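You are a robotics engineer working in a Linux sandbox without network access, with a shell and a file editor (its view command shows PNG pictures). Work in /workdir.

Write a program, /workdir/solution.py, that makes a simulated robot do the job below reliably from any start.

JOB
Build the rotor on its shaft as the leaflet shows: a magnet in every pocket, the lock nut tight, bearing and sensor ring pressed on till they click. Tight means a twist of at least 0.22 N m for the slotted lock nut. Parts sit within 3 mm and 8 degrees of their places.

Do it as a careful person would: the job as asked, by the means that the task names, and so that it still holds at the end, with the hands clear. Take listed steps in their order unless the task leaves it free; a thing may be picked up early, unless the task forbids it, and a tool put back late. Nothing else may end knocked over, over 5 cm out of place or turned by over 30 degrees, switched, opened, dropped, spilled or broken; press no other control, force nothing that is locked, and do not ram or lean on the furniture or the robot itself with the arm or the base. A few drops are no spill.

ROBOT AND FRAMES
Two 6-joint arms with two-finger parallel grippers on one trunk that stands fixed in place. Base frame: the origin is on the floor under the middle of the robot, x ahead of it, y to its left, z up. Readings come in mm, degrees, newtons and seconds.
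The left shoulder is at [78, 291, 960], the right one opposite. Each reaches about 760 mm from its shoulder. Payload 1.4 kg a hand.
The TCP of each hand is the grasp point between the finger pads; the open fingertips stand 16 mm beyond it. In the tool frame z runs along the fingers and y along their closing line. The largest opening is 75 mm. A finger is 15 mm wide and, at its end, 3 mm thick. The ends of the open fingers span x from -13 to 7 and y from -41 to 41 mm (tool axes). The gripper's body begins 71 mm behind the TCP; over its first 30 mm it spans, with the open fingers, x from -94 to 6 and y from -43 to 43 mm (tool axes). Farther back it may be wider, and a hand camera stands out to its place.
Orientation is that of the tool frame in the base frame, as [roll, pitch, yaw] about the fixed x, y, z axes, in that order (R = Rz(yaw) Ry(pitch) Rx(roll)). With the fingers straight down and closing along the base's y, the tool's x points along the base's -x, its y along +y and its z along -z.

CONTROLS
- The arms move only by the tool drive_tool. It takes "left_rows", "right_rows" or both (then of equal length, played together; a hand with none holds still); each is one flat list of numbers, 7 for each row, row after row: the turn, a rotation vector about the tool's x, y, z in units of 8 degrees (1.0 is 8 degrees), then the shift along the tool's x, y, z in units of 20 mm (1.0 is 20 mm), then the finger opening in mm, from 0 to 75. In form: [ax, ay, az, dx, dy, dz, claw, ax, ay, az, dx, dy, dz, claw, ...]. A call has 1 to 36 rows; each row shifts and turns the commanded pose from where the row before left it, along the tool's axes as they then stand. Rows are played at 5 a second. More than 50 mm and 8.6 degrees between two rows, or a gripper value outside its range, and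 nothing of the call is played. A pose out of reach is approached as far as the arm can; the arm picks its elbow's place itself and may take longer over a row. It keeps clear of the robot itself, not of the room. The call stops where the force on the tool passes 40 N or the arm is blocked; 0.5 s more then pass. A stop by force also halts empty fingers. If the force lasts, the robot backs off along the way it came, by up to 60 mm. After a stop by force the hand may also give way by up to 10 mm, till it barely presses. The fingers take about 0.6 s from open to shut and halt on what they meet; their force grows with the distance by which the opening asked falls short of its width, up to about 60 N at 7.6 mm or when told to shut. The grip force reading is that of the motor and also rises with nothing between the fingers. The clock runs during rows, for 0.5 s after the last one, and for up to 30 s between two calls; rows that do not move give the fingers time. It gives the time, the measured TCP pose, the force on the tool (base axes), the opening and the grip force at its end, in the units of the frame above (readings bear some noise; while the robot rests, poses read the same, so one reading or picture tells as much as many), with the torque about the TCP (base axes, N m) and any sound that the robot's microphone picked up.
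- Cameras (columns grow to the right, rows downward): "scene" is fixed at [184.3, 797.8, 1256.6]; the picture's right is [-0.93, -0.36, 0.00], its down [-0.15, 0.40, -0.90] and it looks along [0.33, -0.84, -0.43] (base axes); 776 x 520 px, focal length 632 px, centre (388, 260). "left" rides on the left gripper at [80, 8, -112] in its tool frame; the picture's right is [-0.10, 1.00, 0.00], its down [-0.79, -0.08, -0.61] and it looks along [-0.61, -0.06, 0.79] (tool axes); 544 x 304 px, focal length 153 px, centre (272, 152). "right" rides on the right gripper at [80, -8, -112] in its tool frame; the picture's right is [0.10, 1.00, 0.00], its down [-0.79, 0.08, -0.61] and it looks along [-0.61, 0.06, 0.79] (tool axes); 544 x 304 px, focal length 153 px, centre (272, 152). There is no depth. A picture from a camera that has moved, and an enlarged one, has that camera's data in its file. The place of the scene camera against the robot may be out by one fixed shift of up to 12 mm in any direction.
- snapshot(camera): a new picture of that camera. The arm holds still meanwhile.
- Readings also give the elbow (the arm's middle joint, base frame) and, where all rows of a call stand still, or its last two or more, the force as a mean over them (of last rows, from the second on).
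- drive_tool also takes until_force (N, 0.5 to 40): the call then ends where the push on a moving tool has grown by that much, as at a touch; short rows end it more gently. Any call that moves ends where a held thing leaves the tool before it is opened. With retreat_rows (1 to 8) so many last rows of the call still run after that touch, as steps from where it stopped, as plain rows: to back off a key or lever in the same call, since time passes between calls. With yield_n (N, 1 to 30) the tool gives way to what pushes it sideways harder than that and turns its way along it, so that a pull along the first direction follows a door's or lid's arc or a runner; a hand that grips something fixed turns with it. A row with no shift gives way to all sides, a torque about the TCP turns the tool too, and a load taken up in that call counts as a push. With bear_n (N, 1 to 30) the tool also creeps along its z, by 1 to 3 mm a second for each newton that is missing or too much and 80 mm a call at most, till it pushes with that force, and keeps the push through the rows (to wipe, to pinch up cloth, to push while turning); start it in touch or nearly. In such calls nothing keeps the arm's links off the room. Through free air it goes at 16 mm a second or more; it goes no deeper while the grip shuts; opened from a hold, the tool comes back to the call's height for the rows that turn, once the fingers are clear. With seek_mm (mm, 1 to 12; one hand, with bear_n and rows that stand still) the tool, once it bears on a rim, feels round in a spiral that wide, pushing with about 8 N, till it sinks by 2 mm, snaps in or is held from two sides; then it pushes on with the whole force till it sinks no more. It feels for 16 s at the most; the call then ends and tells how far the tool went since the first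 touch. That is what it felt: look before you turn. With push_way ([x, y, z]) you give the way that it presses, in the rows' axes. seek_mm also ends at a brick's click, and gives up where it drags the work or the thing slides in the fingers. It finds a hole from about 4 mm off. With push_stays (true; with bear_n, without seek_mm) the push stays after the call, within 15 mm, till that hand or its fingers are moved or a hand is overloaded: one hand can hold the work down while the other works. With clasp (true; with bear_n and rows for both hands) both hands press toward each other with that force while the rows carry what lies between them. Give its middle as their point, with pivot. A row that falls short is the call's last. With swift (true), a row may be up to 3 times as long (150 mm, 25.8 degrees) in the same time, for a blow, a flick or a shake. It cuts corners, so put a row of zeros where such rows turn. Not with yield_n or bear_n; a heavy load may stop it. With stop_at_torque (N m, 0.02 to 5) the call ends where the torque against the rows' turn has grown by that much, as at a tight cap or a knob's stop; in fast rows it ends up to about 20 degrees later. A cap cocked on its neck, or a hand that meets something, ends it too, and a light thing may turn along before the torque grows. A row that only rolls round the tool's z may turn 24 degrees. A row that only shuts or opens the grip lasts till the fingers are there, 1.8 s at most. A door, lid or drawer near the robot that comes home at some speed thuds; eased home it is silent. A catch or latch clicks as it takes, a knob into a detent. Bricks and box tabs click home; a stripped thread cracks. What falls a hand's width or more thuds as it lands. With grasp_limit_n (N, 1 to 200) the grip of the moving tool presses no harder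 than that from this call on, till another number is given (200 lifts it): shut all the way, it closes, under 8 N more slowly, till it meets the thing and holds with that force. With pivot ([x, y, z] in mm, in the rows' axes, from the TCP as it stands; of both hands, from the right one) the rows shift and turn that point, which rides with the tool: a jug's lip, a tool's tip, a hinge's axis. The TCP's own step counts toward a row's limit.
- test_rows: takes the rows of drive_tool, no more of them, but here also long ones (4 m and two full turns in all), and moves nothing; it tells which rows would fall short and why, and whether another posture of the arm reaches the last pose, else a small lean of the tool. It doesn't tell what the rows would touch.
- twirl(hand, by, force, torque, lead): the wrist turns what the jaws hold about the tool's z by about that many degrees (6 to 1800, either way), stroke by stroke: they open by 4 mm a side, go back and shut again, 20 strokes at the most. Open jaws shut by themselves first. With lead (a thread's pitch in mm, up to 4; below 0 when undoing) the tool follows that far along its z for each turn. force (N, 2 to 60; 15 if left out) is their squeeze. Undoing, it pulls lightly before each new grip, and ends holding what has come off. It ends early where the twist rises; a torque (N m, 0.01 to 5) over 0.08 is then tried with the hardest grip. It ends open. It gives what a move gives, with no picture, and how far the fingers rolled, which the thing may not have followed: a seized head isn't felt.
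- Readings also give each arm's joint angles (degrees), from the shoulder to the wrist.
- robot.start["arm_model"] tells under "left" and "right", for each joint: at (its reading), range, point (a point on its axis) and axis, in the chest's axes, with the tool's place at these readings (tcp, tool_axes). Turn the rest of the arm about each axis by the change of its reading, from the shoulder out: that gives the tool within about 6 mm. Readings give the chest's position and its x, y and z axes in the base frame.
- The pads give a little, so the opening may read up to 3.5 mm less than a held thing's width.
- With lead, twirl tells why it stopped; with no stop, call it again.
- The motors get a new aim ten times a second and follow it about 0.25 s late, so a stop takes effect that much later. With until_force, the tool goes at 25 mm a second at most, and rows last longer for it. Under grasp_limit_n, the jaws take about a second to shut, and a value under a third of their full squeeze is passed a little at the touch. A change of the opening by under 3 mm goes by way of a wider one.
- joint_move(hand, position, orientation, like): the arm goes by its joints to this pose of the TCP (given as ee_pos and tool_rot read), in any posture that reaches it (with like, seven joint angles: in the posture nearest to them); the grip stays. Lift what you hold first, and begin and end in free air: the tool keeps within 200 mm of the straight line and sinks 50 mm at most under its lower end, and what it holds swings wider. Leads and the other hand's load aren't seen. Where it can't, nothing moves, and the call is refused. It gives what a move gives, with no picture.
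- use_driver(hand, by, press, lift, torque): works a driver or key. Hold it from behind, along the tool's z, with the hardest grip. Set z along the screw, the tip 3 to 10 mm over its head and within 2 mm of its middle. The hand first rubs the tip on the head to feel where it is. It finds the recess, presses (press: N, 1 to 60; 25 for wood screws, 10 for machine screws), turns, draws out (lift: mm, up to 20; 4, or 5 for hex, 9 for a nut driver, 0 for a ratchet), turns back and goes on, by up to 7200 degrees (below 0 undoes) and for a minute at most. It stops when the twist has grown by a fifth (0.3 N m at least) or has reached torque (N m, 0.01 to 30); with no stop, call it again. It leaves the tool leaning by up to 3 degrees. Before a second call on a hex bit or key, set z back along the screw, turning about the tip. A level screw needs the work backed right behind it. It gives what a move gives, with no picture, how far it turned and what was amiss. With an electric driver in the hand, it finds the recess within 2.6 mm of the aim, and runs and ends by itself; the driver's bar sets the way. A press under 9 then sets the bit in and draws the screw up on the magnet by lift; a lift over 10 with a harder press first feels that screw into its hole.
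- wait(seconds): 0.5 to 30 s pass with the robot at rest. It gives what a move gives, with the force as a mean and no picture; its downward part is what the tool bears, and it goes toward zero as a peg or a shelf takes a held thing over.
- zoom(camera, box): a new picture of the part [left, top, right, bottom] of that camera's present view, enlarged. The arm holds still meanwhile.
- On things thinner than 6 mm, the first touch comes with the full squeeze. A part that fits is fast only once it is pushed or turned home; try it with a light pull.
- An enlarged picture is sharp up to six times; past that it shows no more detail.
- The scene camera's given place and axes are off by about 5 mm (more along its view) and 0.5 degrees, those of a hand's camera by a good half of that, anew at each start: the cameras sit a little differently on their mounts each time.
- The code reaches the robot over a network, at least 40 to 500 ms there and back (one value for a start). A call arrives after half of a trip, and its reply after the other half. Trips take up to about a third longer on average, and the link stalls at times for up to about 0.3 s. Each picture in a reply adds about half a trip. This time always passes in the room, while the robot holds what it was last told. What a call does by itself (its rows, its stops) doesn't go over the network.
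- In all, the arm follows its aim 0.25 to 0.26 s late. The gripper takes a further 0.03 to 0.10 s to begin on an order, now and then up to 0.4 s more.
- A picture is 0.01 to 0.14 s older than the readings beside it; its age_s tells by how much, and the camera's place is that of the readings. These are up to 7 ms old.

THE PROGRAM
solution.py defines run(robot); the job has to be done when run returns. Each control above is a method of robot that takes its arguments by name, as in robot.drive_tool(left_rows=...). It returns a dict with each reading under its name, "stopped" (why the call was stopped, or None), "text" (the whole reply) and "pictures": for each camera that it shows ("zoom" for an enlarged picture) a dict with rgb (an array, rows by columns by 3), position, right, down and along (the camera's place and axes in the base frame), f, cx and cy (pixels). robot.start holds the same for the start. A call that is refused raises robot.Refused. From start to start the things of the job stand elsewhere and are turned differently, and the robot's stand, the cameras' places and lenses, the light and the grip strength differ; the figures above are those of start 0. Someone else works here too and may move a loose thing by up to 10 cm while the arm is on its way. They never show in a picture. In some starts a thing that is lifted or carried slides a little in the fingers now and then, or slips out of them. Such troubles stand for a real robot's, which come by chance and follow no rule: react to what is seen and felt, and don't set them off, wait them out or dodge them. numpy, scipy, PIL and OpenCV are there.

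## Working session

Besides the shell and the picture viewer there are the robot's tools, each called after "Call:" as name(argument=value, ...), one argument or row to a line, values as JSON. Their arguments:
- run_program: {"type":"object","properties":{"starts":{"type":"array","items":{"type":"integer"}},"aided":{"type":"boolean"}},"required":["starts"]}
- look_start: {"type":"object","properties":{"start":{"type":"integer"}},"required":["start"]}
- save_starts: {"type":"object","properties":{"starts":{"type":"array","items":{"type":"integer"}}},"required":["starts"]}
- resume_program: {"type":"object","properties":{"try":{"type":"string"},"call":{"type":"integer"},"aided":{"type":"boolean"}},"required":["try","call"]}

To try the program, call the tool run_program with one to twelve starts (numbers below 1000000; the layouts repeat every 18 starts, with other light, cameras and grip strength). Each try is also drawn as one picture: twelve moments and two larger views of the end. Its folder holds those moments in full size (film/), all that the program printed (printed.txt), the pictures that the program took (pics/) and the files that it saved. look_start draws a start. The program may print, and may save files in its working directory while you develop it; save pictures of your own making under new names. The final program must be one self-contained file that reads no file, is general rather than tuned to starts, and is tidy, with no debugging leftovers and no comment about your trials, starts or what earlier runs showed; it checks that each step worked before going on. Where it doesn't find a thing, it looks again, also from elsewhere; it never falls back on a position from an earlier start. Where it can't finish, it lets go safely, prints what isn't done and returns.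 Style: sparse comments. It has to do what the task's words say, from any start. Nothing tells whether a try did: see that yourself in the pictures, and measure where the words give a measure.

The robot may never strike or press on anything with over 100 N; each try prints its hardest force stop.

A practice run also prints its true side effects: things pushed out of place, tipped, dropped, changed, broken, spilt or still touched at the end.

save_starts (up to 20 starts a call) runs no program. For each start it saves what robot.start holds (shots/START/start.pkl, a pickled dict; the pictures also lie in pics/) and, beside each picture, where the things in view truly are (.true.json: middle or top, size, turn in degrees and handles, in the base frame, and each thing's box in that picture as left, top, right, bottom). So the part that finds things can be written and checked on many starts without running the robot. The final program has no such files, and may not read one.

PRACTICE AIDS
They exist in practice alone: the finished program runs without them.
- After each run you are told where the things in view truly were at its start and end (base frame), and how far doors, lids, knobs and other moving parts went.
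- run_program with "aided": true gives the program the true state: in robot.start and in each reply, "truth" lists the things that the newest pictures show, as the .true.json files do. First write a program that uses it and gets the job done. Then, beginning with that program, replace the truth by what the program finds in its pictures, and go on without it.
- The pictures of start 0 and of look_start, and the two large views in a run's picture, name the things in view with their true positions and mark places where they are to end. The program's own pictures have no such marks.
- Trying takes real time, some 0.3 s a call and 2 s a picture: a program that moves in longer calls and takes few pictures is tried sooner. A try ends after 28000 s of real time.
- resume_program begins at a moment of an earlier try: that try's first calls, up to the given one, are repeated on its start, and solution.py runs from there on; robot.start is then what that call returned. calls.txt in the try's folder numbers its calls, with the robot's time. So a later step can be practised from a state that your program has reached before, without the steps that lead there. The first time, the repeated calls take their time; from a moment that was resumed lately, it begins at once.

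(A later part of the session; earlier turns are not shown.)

```bash
cd /workdir; ls; wc -l src/*.py
```

```text
__pycache__
dev
pics
rotor.py
runs
shots
solution.py
src
start0
v
   163 src/a_geom.py
   251 src/b_shapes.py
   163 src/c_vision.py
    88 src/d_survey.py
   238 src/e_arm.py
   350 src/f_job.py
   275 src/g_pick.py
   110 src/h_build.py
   140 src/i_magnets.py
   129 src/j_nut.py
   316 src/k_fallen.py
    58 src/l_run.py
  2281 total
```

```bash
cd /workdir; cat src/a_geom.py src/b_shapes.py src/e_arm.py
```

```text
"""Builds the rotor on its shaft: disc, stack, magnets, stack, magnets, disc, nut, bearing, ring.

Lengths are in mm, angles in degrees. Parts are located by fitting their edges in the pictures.
"""
import collections
import itertools
import math

import cv2
import numpy as np
from numpy.linalg import inv, norm
from scipy.optimize import least_squares, linear_sum_assignment
from scipy.spatial import ConvexHull, cKDTree
from scipy.spatial.transform import Rotation

TABLE = 740.0
UP = np.array([0.0, 0.0, 1.0])


def note(*a):
    pass


class Trouble(Exception):
    """A step did not work out."""


# ---------------------------------------------------------------- geometry

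def rot_x(a):
    c, s = math.cos(math.radians(a)), math.sin(math.radians(a))
    return np.array([[1, 0, 0], [0, c, -s], [0, s, c]])


def rot_y(a):
    c, s = math.cos(math.radians(a)), math.sin(math.radians(a))
    return np.array([[c, 0, s], [0, 1, 0], [-s, 0, c]])


def rot_z(a):
    c, s = math.cos(math.radians(a)), math.sin(math.radians(a))
    return np.array([[c, -s, 0], [s, c, 0], [0, 0, 1]])


def rot(v):
    return cv2.Rodrigues(np.radians(np.asarray(v, float)))[0]


def rotvec(R):
    return Rotation.from_matrix(R).as_rotvec(degrees=True)


def frame(p=(0, 0, 0), R=None):
    M = np.eye(4)
    M[:3, 3] = p
    if R is not None:
        M[:3, :3] = R
    return M


def upright(x, y, z, yaw=0.0):
    return frame((x, y, z), rot_z(yaw))


def twist(x):
    return frame(x[:3], rot(x[3:6]))


def untwist(M):
    return np.r_[M[:3, 3], rotvec(M[:3, :3])]


def apply(M, P):
    return np.asarray(P, float) @ M[:3, :3].T + M[:3, 3]


def raised(M, dz):
    return frame((0, 0, dz)) @ M


def yaw_of(M):
    return math.degrees(math.atan2(M[1, 0] - M[0, 1], M[0, 0] + M[1, 1]))


def tilt_of(M):
    return math.degrees(math.acos(min(1.0, M[2, 2])))


def headed(grip):
    """A frame in the tool's axes, turned about its z till its x is along the hand's heading."""
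    return grip @ upright(0, 0, 0, math.degrees(math.atan2(-grip[1, 0], grip[1, 1])))


def lattice(*axes):
    return np.array(list(itertools.product(*axes)), float)


def wrap(a, period=360.0):
    return (a + period / 2) % period - period / 2


def between(A, B, t):
    return A @ twist(untwist(inv(A) @ B) * t)


# ---------------------------------------------------------------- kinematics

DOWN = np.diag([-1.0, 1.0, -1.0])
SHOULDER = {"left": np.array([60.0, 300.0, 960.0]), "right": np.array([60.0, -300.0, 960.0])}
WRIST_TO_TCP = np.array([44.0, 0.0, 166.3])
UPPER_ARM, FOREARM, WRIST_LINK = 264.0, np.array([245.0, 0.0, 60.0]), 74.0
Q_MIN = np.array([-100.0, -88.0, 26.0, -88.0, -88.0, -118.0])
Q_MAX = np.array([100.0, 118.0, 170.0, 88.0, 88.0, 118.0])


def leaning(yaw, lean):
    """Tool axes with a level closing line and the fingers pointing down and towards yaw."""
    return rot_z(yaw) @ DOWN @ rot_y(-lean)


def links(side, q):
    """Shoulder, elbow, first and second wrist joint, and the tool's pose."""
    swing, pitch = rot_z(q[0]), rot_y(q[1] + q[2] + q[3] - 180)
    shoulder = SHOULDER[side] + swing[:, 0] * 20
    elbow = shoulder + swing @ rot_y(q[1])[:, 2] * UPPER_ARM
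    knuckle = elbow + swing @ rot_y(q[1] + q[2] - 90) @ FOREARM
    wrist = knuckle - swing @ pitch[:, 2] * WRIST_LINK
    R = swing @ pitch @ rot_x(q[4]) @ rot_z(q[5]) @ DOWN
    return shoulder, elbow, knuckle, wrist, frame(wrist + R @ WRIST_TO_TCP, R)


def forward(side, q):
    return links(side, q)[4]


def inverse(side, M):
    w = M[:3, 3] - M[:3, :3] @ WRIST_TO_TCP - SHOULDER[side]
    swing = math.degrees(math.atan2(w[1], w[0]))
    R = rot_z(-swing) @ M[:3, :3] @ DOWN
    pitch = math.atan2(R[0, 2], R[2, 2])
    x = math.hypot(w[0], w[1]) - 20 + WRIST_LINK * math.sin(pitch)
    z = w[2] + WRIST_LINK * math.cos(pitch)
    fore = math.hypot(FOREARM[0], FOREARM[2])
    c = (x * x + z * z - UPPER_ARM ** 2 - fore ** 2) / (2 * UPPER_ARM * fore)
    if abs(c) > 1:
        return None
    bend = math.acos(c)
    q2 = math.atan2(x, z) - math.atan2(fore * math.sin(bend), UPPER_ARM + fore * c)
    q3 = bend + math.atan2(FOREARM[2], FOREARM[0])
    q5 = -math.asin(max(-1.0, min(1.0, R[1, 2])))
    q6 = math.atan2(R[1, 0], R[1, 1])
    return np.degrees([math.radians(swing), q2, q3, pitch + math.pi - q2 - q3, q5, q6])


def margin(q):
    return -99.0 if q is None else float(min((q - Q_MIN).min(), (Q_MAX - q).min()))


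def bearing_from(side, p):
    d = np.asarray(p)[:2] - SHOULDER[side][:2]
    return math.degrees(math.atan2(d[1], d[0]))


# ---------------------------------------------------------------- shapes
# An edge sample is a point, its direction and its shade: +1 if the side on the left
# (seen from the eye) is the darker one, -1 if it is the lighter one, 0 if that is open.

def circle(r, z, shade=0, centre=(0, 0), step=3.0, gaps=()):
    n = max(10, int(2 * math.pi * r / step))
    a = (np.arange(n) + 0.5) * 360 / n
    for middle, half in gaps:
        a = a[abs(wrap(a - middle)) > half]
    c, s, one = np.cos(np.radians(a)), np.sin(np.radians(a)), np.ones(len(a))
    return np.c_[centre[0] + r * c, centre[1] + r * s, z * one, -s, c, 0 * one, shade * one]


def line(a, b, shade=0, step=2.5, trim=0.8):
    a, b = np.array(a, float), np.array(b, float)
    length = norm(b - a)
    n = max(2, int(length / step))
    t = np.linspace(trim, length - trim, n)[:, None]
    d = (b - a) / length
    return np.c_[a + t * d, np.tile(d, (n, 1)), np.full(n, shade)]


def outline(points, z, shade=0, step=2.5, trim=0.8, closed=True):
    ends = list(points[1:]) + list(points[:1] if closed else [])
    return np.vstack([line((*a, z), (*b, z), shade, step, trim) for a, b in zip(points, ends)])


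def rectangle(x0, x1, y0, y1):
    return [(x0, y0), (x1, y0), (x1, y1), (x0, y1)]


def moved(M, edges):
    return np.c_[apply(M, edges[:, :3]), edges[:, 3:6] @ M[:3, :3].T, edges[:, 6]]


class Cylinder:
    def __init__(self, r, z0, z1, centre=(0, 0)):
        self.r, self.z0, self.z1, self.centre = r, z0, z1, np.array(centre, float)

    def sides(self, eye, step=2.5):
        d = eye[:2] - self.centre
        if norm(d) <= self.r + 1:
            return np.zeros((0, 7))
        a, b = math.atan2(d[1], d[0]), math.acos(self.r / norm(d))
        spots = [self.centre + self.r * np.array([math.cos(a + s * b), math.sin(a + s * b)]) for s in (1, -1)]
        return np.vstack([line((*p, self.z0), (*p, self.z1), step=step) for p in spots])

    def hides(self, eye, P, grow):
        d, o = P - eye, eye[:2] - self.centre
        a, b = (d[:, :2] ** 2).sum(1) + 1e-9, d[:, :2] @ o
        disc = b * b - a * (o @ o - (self.r + grow) ** 2)
        root = np.sqrt(np.maximum(disc, 0))
        dz = np.where(abs(d[:, 2]) < 1e-9, 1e-9, d[:, 2])
        t0, t1 = (self.z0 - grow - eye[2]) / dz, (self.z1 + grow - eye[2]) / dz
        enter = np.maximum((-b - root) / a, np.minimum(t0, t1))
        leave = np.minimum((-b + root) / a, np.maximum(t0, t1))
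        return (disc > 0) & (np.maximum(enter, 0) < np.minimum(leave, 1))

    def points(self):
        levels = np.linspace(self.z0, self.z1, max(2, int((self.z1 - self.z0) / 4) + 1))
        step = min(4.0, self.r / 4 + 0.6)
        rings = [circle(self.r, z, centre=self.centre, step=step) for z in levels]
        rings += [circle(r, self.z1, centre=self.centre, step=5) for r in np.arange(self.r - 5, 1, -6)]
        return np.vstack(rings)[:, :3]


class Hull:
    def __init__(self, corners):
        self.corners = np.array(corners, float)
        self.planes = np.unique(ConvexHull(self.corners).equations.round(5), axis=0)

    def distance(self, P):
        return (P @ self.planes[:, :3].T + self.planes[:, 3]).max(1)

    def hides(self, eye, P, grow):
        start = self.planes[:, :3] @ eye + self.planes[:, 3] - grow
        rate = (P - eye) @ self.planes[:, :3].T
        rate[abs(rate) < 1e-9] = 1e-9
        t = -start / rate
        return np.where(rate < 0, t, 0).max(1).clip(0) < np.where(rate > 0, t, 1).min(1).clip(max=1)


class Box(Hull):
    def __init__(self, xs, ys, zs):
        super().__init__(lattice(xs, ys, zs))
        self.spans = xs, ys, zs

    def points(self):
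        step = max(2.5, norm(np.ptp(self.corners, axis=0)) / 30)
        axes = [np.linspace(a, b, max(2, int((b - a) / step) + 1)) for a, b in self.spans]
        P = lattice(*axes)
        return P[self.distance(P) > -1e-3]


class Shape:
    def __init__(self, edges, solids, round_solids=(), symmetry=0):
        self.fixed, self.solids, self.round_solids = np.vstack(edges), list(solids), list(round_solids)
        self.symmetry = symmetry
        self._cloud = None

    def edges(self, eye):
        E = np.vstack([self.fixed] + [c.sides(eye) for c in self.round_solids])
        return E[~self.hides(eye, E[:, :3], -0.12)]

    def hides(self, eye, P, grow):
        hidden = np.zeros(len(P), bool)
        for solid in self.solids:
            hidden |= solid.hides(eye, P, grow)
        return hidden

    def cloud(self):
        if self._cloud is None:
            self._cloud = np.vstack([s.points() for s in self.solids])
        return self._cloud


def round_part(radius, height, edges, symmetry, gaps=(), step=3.0):
    body = Cylinder(radius, 0, height)
    rims = [circle(radius, z, gaps=gaps, step=step) for z in (0, height)]
    shape = Shape(rims + edges, [body], [body], symmetry)
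    shape.radius, shape.height = radius, height
    return shape


def keyed_bore(z):
    slot = [(8.8, -2.37), (11.75, -2.37), (11.75, 2.37), (8.8, 2.37)]
    return [circle(9.1, z, 1, step=2, gaps=[(0, 19)]), outline(slot, z, 1, 0.7, 0.5, closed=False)]


def pocket_rims(z):
    rim = outline(rectangle(18.76, 24.21, -8.72, 8.72), z, 1, 1.8)
    return [moved(upright(0, 0, 0, a), rim) for a in POCKET_ANGLES]


def nut_slots():
    slot = outline([(14.8, 2), (12.6, 2), (12.6, -2), (14.8, -2)], 11, 0, 0.8, 0.5, closed=False)
    flanks = [line((14.85, y, 0), (14.85, y, 11), step=2) for y in (-2, 2)]
    return [moved(upright(0, 0, 0, a), np.vstack([slot] + flanks)) for a in range(0, 360, 90)]


def make_magnet():
    x, y, z = MAGNET_SIZE / [2, 2, 1]
    corners = rectangle(-x, x, -y, y)
    edges = [outline(corners, h, 0, 0.9, 1.0) for h in (0, z)] + [line((*c, 0), (*c, z), 0, 1.0, 1.0) for c in corners]
    shape = Shape(edges, [Box((-x, x), (-y, y), (0, z))], symmetry=180)
    shape.height = z
    return shape


def make_tray(slots):
    rim = outline(rectangle(-42, 42, -70.05, 70.05), TRAY_HEIGHT, -1, 3.0, 6.0)
    edges = [moved(M, outline(rectangle(-3.05, 3.05, -9.1, 9.1), TRAY_HEIGHT - M[2, 3], 1, 2.0)) for M in slots]
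    shape = Shape([rim] + edges, [Box((-42, 42), (-70, 70), (0, TRAY_HEIGHT))], symmetry=180)
    shape.radius, shape.height = 60.0, TRAY_HEIGHT
    return shape


def make_fixture():
    """The bolted base with the shaft; its x points along the key."""
    base, boss, collar = Cylinder(56, 0, 14), Cylinder(21.7, 14, 38), Cylinder(14, 46, 50)
    shaft = [Cylinder(8.7, 38, 116), Cylinder(7.5, 116, 131), Cylinder(5.8, 131, 142), Cylinder(4.35, 142, 154)]
    bolts = [Cylinder(3.9, 14, 17.7, rot_z(a)[:2, 0] * 44) for a in range(45, 360, 90)]
    edges = [circle(56, 14, step=4), circle(56, 0, step=6), circle(21.7, 14), circle(14, 46), circle(4.35, 154, step=1.5)]
    edges += [circle(b.r, z, centre=b.centre, step=1.5) for b in bolts for z in (b.z0, b.z1)]
    key = Box((8, 11.3), (-2, 2), (50, 113))
    shape = Shape(edges, [base, boss, collar, key] + shaft + bolts, [base, boss] + shaft, 90)
    shape.radius, shape.height = 56.0, 14.0
    return shape


POCKET_ANGLES = range(30, 360, 60)
POCKET_RADIUS = 21.48
MAGNET_SIZE = np.array([4.6, 16.6, 24.0])
MAGNET_MIDDLE = UP * 12
LYING = [frame(R=R) for R in (rot_y(90), rot_x(90), np.eye(3))]  # with its x, y or z upright
TRAY_HEIGHT = 11.8
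TRAY_SLOTS = [frame((x, y, 4)) for x in (-24, 24) for y in (-48, 0, 48)]
SHAFT_TOP = 154.0
FIXTURE = make_fixture()
SHAPES = {
    "disc": round_part(29, 8, keyed_bore(8), 360),
    "stack": round_part(29, 26, keyed_bore(26) + pocket_rims(26), 360),
    "nut": round_part(15, 11, [circle(8.2, 11, 1, step=1.5)] + nut_slots(), 90,
                      [(a, 10) for a in range(0, 360, 90)], 1.5),
    "bearing": round_part(16, 10, [circle(12.8, 10, 1, step=2), circle(8.7, 10, -1, step=2),
                                   circle(6, 10, 1, step=2)], 0, step=2),
    "ring": round_part(17, 10, [circle(4.5, 10, 1, step=0.8)], 0, step=1.5),
    "magnet": make_magnet(),
    "tray": make_tray([]),
}
SLOTTED_TRAY = make_tray(TRAY_SLOTS)

FINGER_EDGE, FINGER_TIP = 6.5, 16.0
FINGER_PROFILE = [(16.0, 2.82), (-11.26, 7.62), (-35.0, 17.45), (-58.0, 26.0)]


def finger_hulls(sign):
    def section(z, thick):
        back = -5.85 - 0.88 * (FINGER_TIP - z)
        return [(x, sign * d, z) for x, d in ((FINGER_EDGE, 0), (FINGER_EDGE, thick), (back, 0), (back, 3.0 + thick / 4))]
    return [Hull(section(*a) + section(*b)) for a, b in zip(FINGER_PROFILE, FINGER_PROFILE[1:])]


FINGERS = {sign: finger_hulls(sign) for sign in (-1, 1)}
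CAMERA_BLOCK = apply(frame((80, 0, -111.3), rot_y(-37.5)), Box((-11, 11), (-21, 21), (-24, 0)).corners)
HAND_BODY = [Box((-94, 10), (-48, 48), (-101, -58)), Box((-76, -12), (-34, 34), (-200, -101)),
             Box((-12, 80), (-14, 14), (-128, -114)), Hull(CAMERA_BLOCK)]
MOUNT = {"left": frame((80, 8, -111.3), rot((-28.47, -31.37, 91.78))),
         "right": frame((80, -8, -111.3), rot((-30.56, -27.75, 81.12)))}


STAND_FRONT, STAND_TOP = 162.0, 842.0


def room_to_stand(M):
    """Room between the hand's camera and the robot's own stand and arm bases."""
    P = apply(M, CAMERA_BLOCK)
    d = P[:, [0, 2]] - [STAND_FRONT, STAND_TOP]
    to_base = min(norm(P.mean(0)[:2] - s[:2]) for s in SHOULDER.values()) - 140
    return min((norm(d.clip(0), axis=1) + d.max(1).clip(max=0)).min() - 8, to_base)


class HandShape:
    def __init__(self, width, boxes=2):
        self.width, self.boxes = width, boxes
        self.pieces = [(h, np.array([0, s * width / 2, 0])) for s in (-1, 1) for h in FINGERS[s]]
        self.body = [(h, np.zeros(3)) for h in HAND_BODY]

    def edges(self, eye):
        lines = []
        for s in (-1, 1):
            ridge = [(FINGER_EDGE, s * (self.width / 2 + d), z) for z, d in FINGER_PROFILE[:3]]
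            inner = s * (self.width / 2 + 0.07)
            lines += [line(a, b, step=1.5) for a, b in zip(ridge, ridge[1:])]
            lines.append(line((FINGER_EDGE, inner, FINGER_TIP), ridge[0], step=0.4, trim=0.6))
            if self.width > 50:
                heel = (-5.85, inner, FINGER_TIP)
                lines.append(line((FINGER_EDGE, inner, FINGER_TIP), heel, step=1.2, trim=2.5))
                lines.append(line(heel, (-32.25, s * (self.width / 2 + 1), -14), step=2, trim=3))
        return np.vstack(lines)

    def hides(self, eye, P, grow):
        hidden = np.zeros(len(P), bool)
        for hull, shift in self.pieces + self.body[:self.boxes]:
            hidden |= hull.hides(eye - shift, P - shift, grow)
        return hidden

    def corners(self):
        return np.vstack([h.corners + shift for h, shift in self.pieces + self.body])


# ---------------------------------------------------------------- one arm

PLAY = np.array([0.18, 0.0, 0.0, 0.06, 0.16, 0.18])
FRICTION_LAG = np.array([0.35, 1.25, 1.1, 0.9, 0.8, 0.85])
STIFFNESS = np.array([1.4, 1.4, 1.4, 0.175, 0.175, 0.175])  # N m per degree
USUAL_SAG = np.array([0.0, 0.0, 0.2, 0.4, 0.35, 0.0])  # degrees per N m
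PARK = np.array([0.0, -12.0, 100.0, 75.0, 0.0, 0.0])


def jacobian(side, q, point):
    """Shift (mm) and turn (degrees) of a point on the tool, in base axes, for one degree of each joint."""
    shoulder, elbow, knuckle, wrist, M = links(side, q)
    swing = rot_z(q[0])
    axes = np.array([UP, swing[:, 1], swing[:, 1], swing[:, 1],
                     swing @ rot_y(q[1] + q[2] + q[3] - 180)[:, 0], -M[:3, 2]])
    pivots = np.array([SHOULDER[side], shoulder, elbow, knuckle, wrist, wrist])
    return np.vstack([np.radians(np.cross(axes, apply(M, point) - pivots)).T, axes.T])


def yielding(side, q, force, point=(0, 0, 0)):
    """How far the joints give way to a force on the tool."""
    return np.degrees(jacobian(side, q, point)[:3].T @ force) / 1000 / STIFFNESS


def own_weight(side, q):
    """Rough joint torques (N m) from the arm's own weight."""
    shoulder, elbow, knuckle, wrist, M = links(side, q)
    out, across = rot_z(q[0])[:, 0], rot_z(q[0])[:, 1]
    hand = apply(M, [-40, 0, -100])
    masses = [((shoulder + elbow) / 2, 1.0), ((elbow + knuckle) / 2, 1.0), ((knuckle + wrist) / 2, 0.5), (hand, 0.8)]
    pitch = [sum(m * (c - p) @ out for c, m in masses[i:]) for i, p in enumerate((shoulder, elbow, knuckle))]
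    roll = -0.8 * ((hand - wrist) @ across) * math.cos(math.radians(q[1] + q[2] + q[3] - 180))
    return np.array([0, *pitch, roll, 0]) * 9.81e-3


class Arm:
    """Tracks what was commanded, where the links truly are, and how friction makes them trail."""

    def __init__(self, robot, side):
        self.robot, self.side = robot, side
        self.errors = np.zeros(18)
        self.mount = MOUNT[side]
        self.lag = {1: FRICTION_LAG.copy(), -1: FRICTION_LAG.copy()}
        self.play, self.way = np.zeros(6), np.ones(6)
        self.opening, self.weight = 75.0, 0.0
        self.held, self.grip = None, None
        self.clicked = False
        self.q, self.other = None, None
        self.read(robot.start)
        self.aim = self.q.copy()

    def read(self, reply):
        R = Rotation.from_euler("xyz", reply[self.side + "_tool_rot"], degrees=True).as_matrix()
        q = inverse(self.side, frame(reply[self.side + "_ee_pos"], R))
        if q is not None:
            if self.q is not None:
                self.play = np.clip(self.play + q - self.q, -PLAY, PLAY)
            self.q = q
        self.width = reply[self.side + "_gripper_width"]
        self.torque = reply[self.side + "_ft_torque"][2]
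        self.clicked |= any(word in str(reply.get("heard")) for word in ("snap", "click"))
        return reply

    @property
    def joints(self):
        return self.q - self.play

    def bend(self, q, errors):
        return errors[:6] + (USUAL_SAG + errors[6:12]) * own_weight(self.side, q)

    def pose_at(self, q, errors=None):
        errors = self.errors if errors is None else errors
        return forward(self.side, q + self.bend(q, errors)) @ twist(errors[12:])

    @property
    def pose(self):
        return self.pose_at(self.joints)

    @property
    def facing(self):
        return headed(self.grip)

    def solve(self, M):
        true = inverse(self.side, M @ inv(twist(self.errors[12:])))
        if true is None:
            return None
        return true - self.bend(true - self.bend(true, self.errors), self.errors)

    def blockers(self):
        """The hand and the links, as they hide things from another camera."""
        joints = links(self.side, self.joints + self.bend(self.joints, self.errors))[:4]
        shapes = [(HandShape(self.width, 4), self.pose)]
        for a, b in itertools.pairwise(joints):
            R = Rotation.align_vectors([b - a], [UP])[0].as_matrix()
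            shapes.append((Cylinder(48, -35, norm(b - a) + 35), frame(a, R)))
        return shapes

    def sag(self, q):
        return yielding(self.side, q, -UP * self.weight)

    def rows(self, a, b):
        step = untwist(inv(forward(self.side, a)) @ forward(self.side, b))
        if norm(step[:3]) < 49 and norm(step[3:]) < 8.5:
            return [[*(step[3:] / 8), *(step[:3] / 20)]]
        return self.rows(a, (a + b) / 2) + self.rows((a + b) / 2, b)

    def send(self, aims, openings=None, **options):
        """Commands these joint angles, one row each."""
        openings = [self.opening] * len(aims) if openings is None else openings
        aims = [self.aim, *np.clip(aims, Q_MIN - [0, 0, 2, 0, 0, 0], Q_MAX)]
        rows = [[*row, opening] for a, b, opening in zip(aims, aims[1:], openings) for row in self.rows(a, b)]
        for i in range(0, len(rows), 36):
            flat = [float(x) for row in rows[i:i + 36] for x in row]
            reply = self.read(self.robot.drive_tool(**{self.side + "_rows": flat}, **options))
            self.aim, self.opening = aims[-1], flat[-1]
            stopped = reply["stopped"] or "out of reach" in reply["text"]
            if stopped:
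                self.other.read(reply)
                for arm in (self, self.other):
                    arm.aim = arm.q - arm.sag(arm.q)
            if self.held and (self.width < 0.8 or "left the tool" in reply["text"]):
                part = self.unload()
                part.lose()
                raise Trouble(f"a {part.kind} slipped out of the {self.side} hand")
            if stopped:
                return False
        return True

    def unload(self):
        part, part.pose = self.held, self.pose @ self.grip
        self.held, self.weight = None, 0.0
        return part

    def drag(self, q):
        """The shoulder's friction grows with its load."""
        return np.array([1, 0.24 + 0.12 * abs(own_weight(self.side, q)[1]), 1, 1, 1, 1])

    def rest(self):
        """The command under which friction holds the arm where it is, with no push."""
        return self.q + (self.lag[1] - self.lag[-1]) / 2 * self.drag(self.q) - self.sag(self.q)

    def lead(self, path, moving=True):
        """Commands that make the links follow a path of joint angles in spite of friction and play."""
        aims, last = [], self.joints
        slack = self.aim - self.q + self.sag(self.q)
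        way, stirred = self.way.copy(), np.zeros(6, bool)
        for q in path:
            go = (abs(q - last) > 0.02) & moving
            way, last, stirred = np.where(go, np.sign(q - last), way), np.where(go, q, last), stirred | go
            lag = np.where(way > 0, self.lag[1], self.lag[-1]) * self.drag(q)
            lag = np.where(abs(q - self.joints) < 0.5, np.maximum(lag, way * slack), lag)
            aims.append(np.where(stirred, q + way * (PLAY + lag) - self.sag(q), self.rest()))
        self.way = way
        return aims

    def follow(self, path, speed=40.0, moving=True, learn=True, ease=0.8):
        """Moves through these joint angles, easing in and out; speed is in mm per row."""
        path = np.vstack([self.joints, path])
        poses = [forward(self.side, q) for q in path]
        steps = [untwist(inv(a) @ b) for a, b in itertools.pairwise(poses)]
        marks = np.cumsum([0] + [max(norm(s[:3]) / speed, norm(s[3:]) / 7.5, 1e-6) for s in steps])
        n = math.ceil((1 + ease / 2) * marks[-1]) + 1
        t = np.arange(1, n + 1) / n
        t = ((1 - ease) * t + ease * t * t * (3 - 2 * t)) * marks[-1]
        before = self.q
        aims = self.lead(np.array([np.interp(t, marks, column) for column in path.T]).T, moving)
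        done = self.send(aims + aims[-1:] * 2)
        if done and learn:
            trail = (self.aim - self.q + self.sag(self.q)) * self.way / self.drag(self.q)
            for j in np.flatnonzero((self.q - before) * self.way > 0.25):
                lag = self.lag[self.way[j]]
                lag[j] += 0.3 * np.clip(trail[j] - lag[j], -0.5, 0.5)
        return done

    def line(self, goal):
        """Joint angles along the straight way from here to this pose."""
        start = self.pose
        step = untwist(inv(start) @ goal)
        n = max(1, math.ceil(norm(step[:3]) / 6), math.ceil(norm(step[3:]) / 4))
        path = [self.solve(between(start, goal, k / n)) for k in range(1, n + 1)]
        if min(map(margin, path)) < 0:
            raise Trouble("a pose is out of reach")
        return path

    def move(self, goal, speed=15.0, learn=True):
        return self.follow(self.line(goal), speed, learn=learn)

    def rise(self, by):
        """Goes straight up, or as nearly so as the arm can."""
        try:
            self.move(raised(self.pose, by))
        except Trouble:
            self.follow([self.joints - np.eye(6)[1] * self.drift(np.zeros(3))[1] * by], 15)

    def step_for(self, point, shift, turn=0.0, moving=(1, 3, 4, 5)):
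        """The change of the joints that shifts a point on the tool; the elbow and the swing are left alone."""
        J = jacobian(self.side, self.joints, point)
        weight = np.array([1, 1, 1 if 1 in moving else 0.1, 0.03, 0.03, 0.5])
        step = np.zeros(6)
        step[list(moving)] = np.linalg.lstsq(J[:, moving] * weight[:, None], np.r_[shift, 0, 0, turn] * weight, None)[0]
        return step

    def drift(self, point):
        """How a point on the tool moves as the shoulder alone lowers it by 1 mm."""
        way = np.cross(rot_z(self.q[0])[:, 1], apply(self.pose, point) - links(self.side, self.q)[0])
        return way / -way[2], math.degrees(1 / -way[2])

    def lower(self, point, by):
        shoulder = np.eye(6)[1]
        self.follow([self.joints + shoulder * self.drift(point)[1] * by], 3, shoulder > 0, learn=False)

    def trim(self, point, miss, turn=0.0):
        """A small correction of a point on the tool: by the wrist, and by the shoulder for the height."""
        step = self.step_for(point, miss, turn, (1, 3, 4, 5) if abs(miss[2]) > 1 else (3, 4, 5))
        return self.follow([self.joints + step], moving=abs(step) > [0, 0, 0, 0.025, 0.035, 0.15], learn=False)

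    def press(self, point, force):
        """Bears straight down on a point with this force, then eases off."""
        push = yielding(self.side, self.q, -UP * force, point)
        self.send([self.rest() + push * k for k in np.linspace(0.1, 1.2, 12).clip(max=1)])
        self.ease()

    def ease(self):
        self.send(np.linspace(self.aim, self.rest(), 5)[1:])

    def jump(self, q):
        """Goes to these joint angles by an absolute command, after which the command is known again."""
        M = forward(self.side, q)
        angles = Rotation.from_matrix(M[:3, :3]).as_euler("xyz", degrees=True)
        self.robot.joint_move(hand=self.side, position=M[:3, 3].tolist(), orientation=angles.tolist())
        self.aim = np.array(q, float)
        self.read(self.robot.wait(seconds=0.8))

    def fingers(self, opening, limit=None):
        options = {} if limit is None else {"grasp_limit_n": limit}
        self.send([self.aim] * 3, [float(opening)] * 3, **options)
```

```bash
cd /workdir; cat src/c_vision.py src/d_survey.py
```

```text
# ---------------------------------------------------------------- vision

class View:
    """A picture with its camera's pose and the things known to block it."""

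    def __init__(self, picture, camera=None):
        self.rgb = np.asarray(picture["rgb"], np.float32)
        self.f, self.centre = float(picture["f"]), np.array([picture["cx"], picture["cy"]], float)
        if camera is None:
            camera = frame(picture["position"], np.array([picture[k] for k in ("right", "down", "along")]).T)
        self.camera = camera
        self.size = np.array(self.rgb.shape[1::-1])
        self.blockers = []
        self._responses = None

    def project(self, P):
        X = apply(inv(self.camera), P)
        return X[..., :2] / np.maximum(X[..., 2:], 1e-3) * self.f + self.centre

    def inside(self, uv, border=3):
        return ((uv > border) & (uv < self.size - border)).all(-1)

    def sample(self, image, uv):
        grid = (np.atleast_3d(uv) if uv.ndim == 3 else uv[None]).astype(np.float32) - 0.5
        out = cv2.remap(image, grid[..., 0], grid[..., 1], cv2.INTER_LINEAR, borderMode=cv2.BORDER_REPLICATE)
        return out if uv.ndim == 3 else out[0]

    def blocked(self, P, blockers, grow=0.8):
        hidden = np.zeros(len(P), bool)
        for shape, M in blockers:
            back = inv(M)
            hidden |= shape.hides(apply(back, self.camera[:3, 3]), apply(back, P), grow)
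        return hidden

    def responses(self):
        """How strongly each pixel looks like an edge, for eight directions."""
        if self._responses is None:
            soft = cv2.GaussianBlur(self.rgb, (0, 0), 1.0)
            gx, gy = cv2.Sobel(soft, -1, 1, 0) / 8, cv2.Sobel(soft, -1, 0, 1) / 8
            xx, xy, yy = (gx * gx).sum(2), (gx * gy).sum(2), (gy * gy).sum(2)
            power = xx + yy + 1e-6
            strength = power / (power + (1.0 + 0.03 * soft.mean(2)) ** 2)
            maps = []
            for a in np.arange(8) * math.pi / 8:
                c, s = math.cos(a), math.sin(a)
                maps.append(strength * ((xx * c * c + 2 * xy * c * s + yy * s * s) / power) ** 5)
            maps = np.array(maps, np.float32)
            self._responses = [cv2.GaussianBlur(m, (0, 0), 1.3) for m in maps - 0.5 * maps.mean(0)]
        return self._responses

    def trace(self, shape, M, blockers=()):
        """The shape's visible edge samples: points, pixels, normals, shades and Jacobians."""
        K = inv(self.camera) @ M
        E = shape.edges(inv(K)[:3, 3])
        X, D = apply(K, E[:, :3]), E[:, 3:6] @ K[:3, :3].T
        depth = np.maximum(X[:, 2:], 1e-3)
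        uv = X[:, :2] / depth * self.f + self.centre
        along = D[:, :2] - X[:, :2] / depth * D[:, 2:]
        length = norm(along, axis=1)
        keep = self.inside(uv) & (X[:, 2] > 10) & (length > 0.2)
        keep[keep] = ~self.blocked(apply(M, E[keep, :3]), list(self.blockers) + list(blockers))
        E, X, uv, along = E[keep], X[keep], uv[keep], along[keep] / length[keep, None]
        n = np.c_[-along[:, 1], along[:, 0]]
        a = (np.c_[n, -(n * X[:, :2]).sum(1) / X[:, 2]] * self.f / X[:, 2:]) @ K[:3, :3]
        return uv, n, E[:, 6], np.c_[a, np.radians(np.cross(E[:, :3], a))]

    def nearest_edges(self, uv, n, shade, reach):
        """Offset along each normal to the likeliest edge, and a weight for it."""
        s = np.arange(-reach - 1.5, reach + 1.6, 0.5)
        spots = uv[:, None] + s[None, :, None] * n[:, None]
        t = np.c_[n[:, 1], -n[:, 0]][:, None] * 1.3
        profile = sum(self.sample(self.rgb, spots + k * t) for k in (-1, 0, 1)) / 3
        step = profile[:, 4:] - profile[:, :-4]
        g = norm(step, axis=2)
        a, b, c = g[:, :-2], g[:, 1:-1], g[:, 2:]
        valid = (b >= a) & (b >= c) & (step[:, 1:-1].sum(2) * shade[:, None] >= 0)
        s = s[3:-3]
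        i = np.argmax(valid * np.sqrt(b) * np.exp(-0.7 * (s / reach) ** 2), 1)
        k = np.arange(len(uv))
        a, b, c = a[k, i], b[k, i], c[k, i]
        offset = s[i] + np.clip((a - c) / (2 * (a - 2 * b + c) - 1e-6), -1, 1) * 0.5
        floor = 4.0 + 0.06 * profile.mean((1, 2))
        return offset, valid[k, i] * b * b / (b * b + floor * floor)


class Fit:
    def __init__(self, pose, info, score, count):
        self.pose, self.info, self.score, self.count = pose, info, score, count


def prior_info(sigma):
    sigma = np.asarray(sigma, float)
    return np.diag(sigma ** -2.0) if sigma.ndim == 1 else inv(sigma)


def spread(pose, across, up, tilt, yaw):
    """Uncertainties given in the room's axes, as a covariance in the axes of this pose."""
    R = np.kron(np.eye(2), pose[:3, :3])
    return R.T @ np.diag(np.array([across, across, up, tilt, tilt, yaw]) ** 2.0) @ R


def refine(views, shape, start, prior, sigma, blockers=(), reaches=(5, 3, 2, 2)):
    """Pulls the shape's edges onto those of the pictures, held near the prior pose."""
    M, held = start, prior_info(sigma)
    info, score, count = np.zeros((6, 6)), 0.0, 0
    for reach in reaches:
        rows = []
        for view in views:
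            uv, n, shade, J = view.trace(shape, M, blockers)
            if len(uv):
                rows.append(np.c_[J, np.array(view.nearest_edges(uv, n, shade, reach)).T])
        if sum(map(len, rows)) < 12:
            return Fit(start, np.zeros((6, 6)), 0.0, 0)
        rows = np.vstack(rows)
        J, offset, weight = rows[:, :6], rows[:, 6], rows[:, 7]
        away, x = untwist(inv(prior) @ M), np.zeros(6)
        trust = min(1.0, 60 / len(J)) / (0.12 * reach) ** 2
        for scale in (0.6, 0.4, 0.3, 0.2, 0.2):
            w = trust * weight / (1 + ((offset - J @ x) / (scale * reach)) ** 2)
            info = J.T @ (J * w[:, None])
            x = np.linalg.solve(info + held, J.T @ (w * offset) - held @ away)
        M = M @ twist(x)
        score, count = float((weight * np.exp(-(offset - J @ x) ** 2)).mean()), len(J)
    return Fit(M, info, score, count)


def best_shift(view, shape, M, span, blockers):
    """Slides the shape across the line of sight, by up to span mm, to where its edges match best."""
    uv, n, _, _ = view.trace(shape, M, blockers)
    if len(uv) < 12:
        return -1.0, M
    pick = np.linspace(0, len(uv) - 1, min(len(uv), 160)).astype(int)
    depth = np.clip(apply(inv(view.camera), apply(M, [0, 0, getattr(shape, "height", 0)]))[2], 30, None)
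    r = int(np.clip(span * view.f / depth, 2, 110))
    maps = view.responses()
    total = np.zeros((2 * r + 1, 2 * r + 1), np.float32)
    bins = np.round(np.arctan2(n[pick, 1], n[pick, 0]) * 8 / math.pi).astype(int) % 8
    for (u, v), k in zip(uv[pick].astype(int), bins):
        patch = maps[k][max(v - r, 0):v + r + 1, max(u - r, 0):u + r + 1]
        top, left = max(r - v, 0), max(r - u, 0)
        total[top:top + patch.shape[0], left:left + patch.shape[1]] += patch
    axis = np.linspace(-1, 1, 2 * r + 1) ** 2
    total *= 1 - 0.08 * (axis[:, None] + axis)
    v, u = np.unravel_index(total.argmax(), total.shape)
    shift = view.camera[:3, :2] @ [u - r, v - r] * depth / view.f
    return total.max() / len(pick), frame(shift) @ M


def locate(view, shape, prior, sigma, span, variants=None, blockers=(), keep=3):
    """Searches round the prior pose (and variants of it, in its own axes) and refines the best."""
    variants = [np.eye(4)] if variants is None else variants
    rough = sorted(((*best_shift(view, shape, prior @ V, span, blockers), i) for i, V in enumerate(variants)),
                   key=lambda r: -r[0])[:keep]
    fits = [refine([view], shape, M, prior @ variants[i], sigma, blockers, (7, 5, 3, 2, 2)) for _, M, i in rough]
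    _, M, i = rough[0]
    fits.append(refine([view], shape, M, prior @ variants[i], sigma, blockers, (14, 10, 7, 5, 3, 2, 2)))
    return max(fits, key=lambda f: f.score)


def turns(period, step):
    return [upright(0, 0, 0, a) for a in np.arange(-period / 2, period / 2, step)] if period else None


# ---------------------------------------------------------------- finding things on the table

TINTS = {"table": (0, 0), "gold": (0.44, -0.40), "orange": (0.45, -0.16), "blue": (0.17, 0.42),
         "cream": (0.32, -0.11), "white": (0.32, -0.04), "steel": (0.24, 0.07)}
LOOKS = {"fixture": (["orange"], 30, 52, 14), "tray": (["cream", "white"], 0, 40, 11), "disc": (["gold"], 13, 27, 8),
         "stack": (["steel", "white"], 0, 27, 26), "ring": (["blue"], 6, 15, 10),
         "nut": (["steel", "white"], 8, 14, 11), "bearing": (["steel", "white"], 7, 15, 10),
         "magnet": (["steel", "white"], 0, 9, 4)}
CELL = 2.0
GRID = np.stack(np.meshgrid(np.arange(200, 860, CELL), np.arange(-700, 700, CELL), indexing="ij"), -1)
LEAFLET_HALF, LEAFLET_SLOPE = 211.0, np.array([0.5, 0.0, 0.866])


def tint_map(view):
    """For each pixel the index of its tint, judged against the table's colour."""
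    logs = np.log(cv2.GaussianBlur(view.rgb, (0, 0), 0.7) + 8)
    chroma = np.dstack([logs[..., 0] - logs[..., 1], logs[..., 2] - logs[..., 1]])
    green = chroma[(chroma[..., 0] < -0.1) & (abs(chroma[..., 1] - 0.07) < 0.22)]
    if len(green) < 200:
        return np.full(chroma.shape[:2], -1, np.float32)
    chroma = chroma - np.median(green, 0)
    tints = np.argmin([norm(chroma - tint, axis=2) for tint in TINTS.values()], 0).astype(np.float32)
    light, bare = logs.mean(2), tinted(tints, ["table"])
    around = cv2.blur(light * bare, (41, 41)) / (cv2.blur(bare, (41, 41)) + 1e-6)
    tints[(bare > 0) & (light < around - 0.45)] = list(TINTS).index("steel")
    return tints


def tinted(tints, names):
    return np.isin(tints, [list(TINTS).index(n) for n in names]).astype(np.float32)


def annulus_mean(plan, inner, outer):
    k = np.arange(-int(outer / CELL), int(outer / CELL) + 1) * CELL
    r = np.hypot(*np.meshgrid(k, k))
    kernel = ((r >= inner) & (r <= outer)).astype(np.float32)
    return cv2.filter2D(plan, -1, kernel / kernel.sum(), borderType=cv2.BORDER_CONSTANT)


def candidates(view, tints, kind, most=4):
    """Places on the table where the colours suit this kind of thing, likeliest first."""
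    names, inner, outer, height = LOOKS[kind]
    uv = view.project(np.dstack([GRID, np.full(GRID.shape[:2], TABLE + height)]))
    seen = view.inside(uv, 1)
    own, bare = (view.sample(tinted(tints, n), uv) * seen for n in (names, ["table"]))
    reach = 84 if kind == "tray" else outer + 6
    score = annulus_mean(own, inner, outer) * (0.15 + 0.85 * annulus_mean(bare, reach, reach + 10))
    places = []
    while len(places) < most and score.max() > 0.27:
        spot = GRID[np.unravel_index(score.argmax(), score.shape)]
        places.append(spot)
        score[norm(GRID - spot, axis=2) < 1.8 * outer + 10] = 0
    return places


def find_leaflet(views):
    """The pose of the leaflet's foot line, x pointing backwards, and how well it fits."""
    def face(s, t):
        return LEAFLET_SLOPE * t + [0, s, 0]

    across, heights = np.linspace(-1, 1, 12) * (LEAFLET_HALF - 8), (10, 35, 60, 85, 110)
    white = [face(s, 7) for s in across] + [face(k * (LEAFLET_HALF - 6), t) for k in (-1, 1) for t in heights]
    bare = [(-7, s, 0) for s in across] + [face(k * (LEAFLET_HALF + 7), t) for k in (-1, 1) for t in heights]
    probes, sign = np.array(white + bare), np.repeat([1, -1], len(white))
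    best, best_score = np.array([700.0, 0.0, 0.0]), 0.0
    for blur, ranges in ((2.5, (np.arange(-160, 161, 10), np.arange(-450, 451, 15), np.arange(-48, 49, 4))),
                         (1.0, (np.arange(-12, 13, 2), np.arange(-18, 19, 3), np.arange(-4, 4.1, 0.5)))):
        masks = [cv2.GaussianBlur(tinted(t, ["white", "cream"]) - tinted(t, ["table"]), (0, 0), blur) for _, t in views]
        spots = np.array([(best[0] + x, best[1] + y, TABLE) for x in ranges[0] for y in ranges[1]])
        results = []
        for yaw in best[2] + ranges[2]:
            P = spots[:, None] + probes @ rot_z(yaw).T
            score = np.zeros(len(spots))
            for (view, _), mask in zip(views, masks):
                uv = view.project(P)
                score += (view.sample(mask, uv) * view.inside(uv) * sign).mean(1) / len(views)
            results.append((score.max(), *spots[score.argmax(), :2], yaw))
        best_score, *best = max(results)
    return upright(best[0], best[1], TABLE, best[2]), best_score


class Leaflet:
    face = Hull([LEAFLET_SLOPE * t + [x, s * LEAFLET_HALF, 0] for t, x in ((0, 0), (305, 0), (0, 190)) for s in (-1, 1)])

    def hides(self, eye, P, grow):
        return self.face.hides(eye, P, grow)
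```

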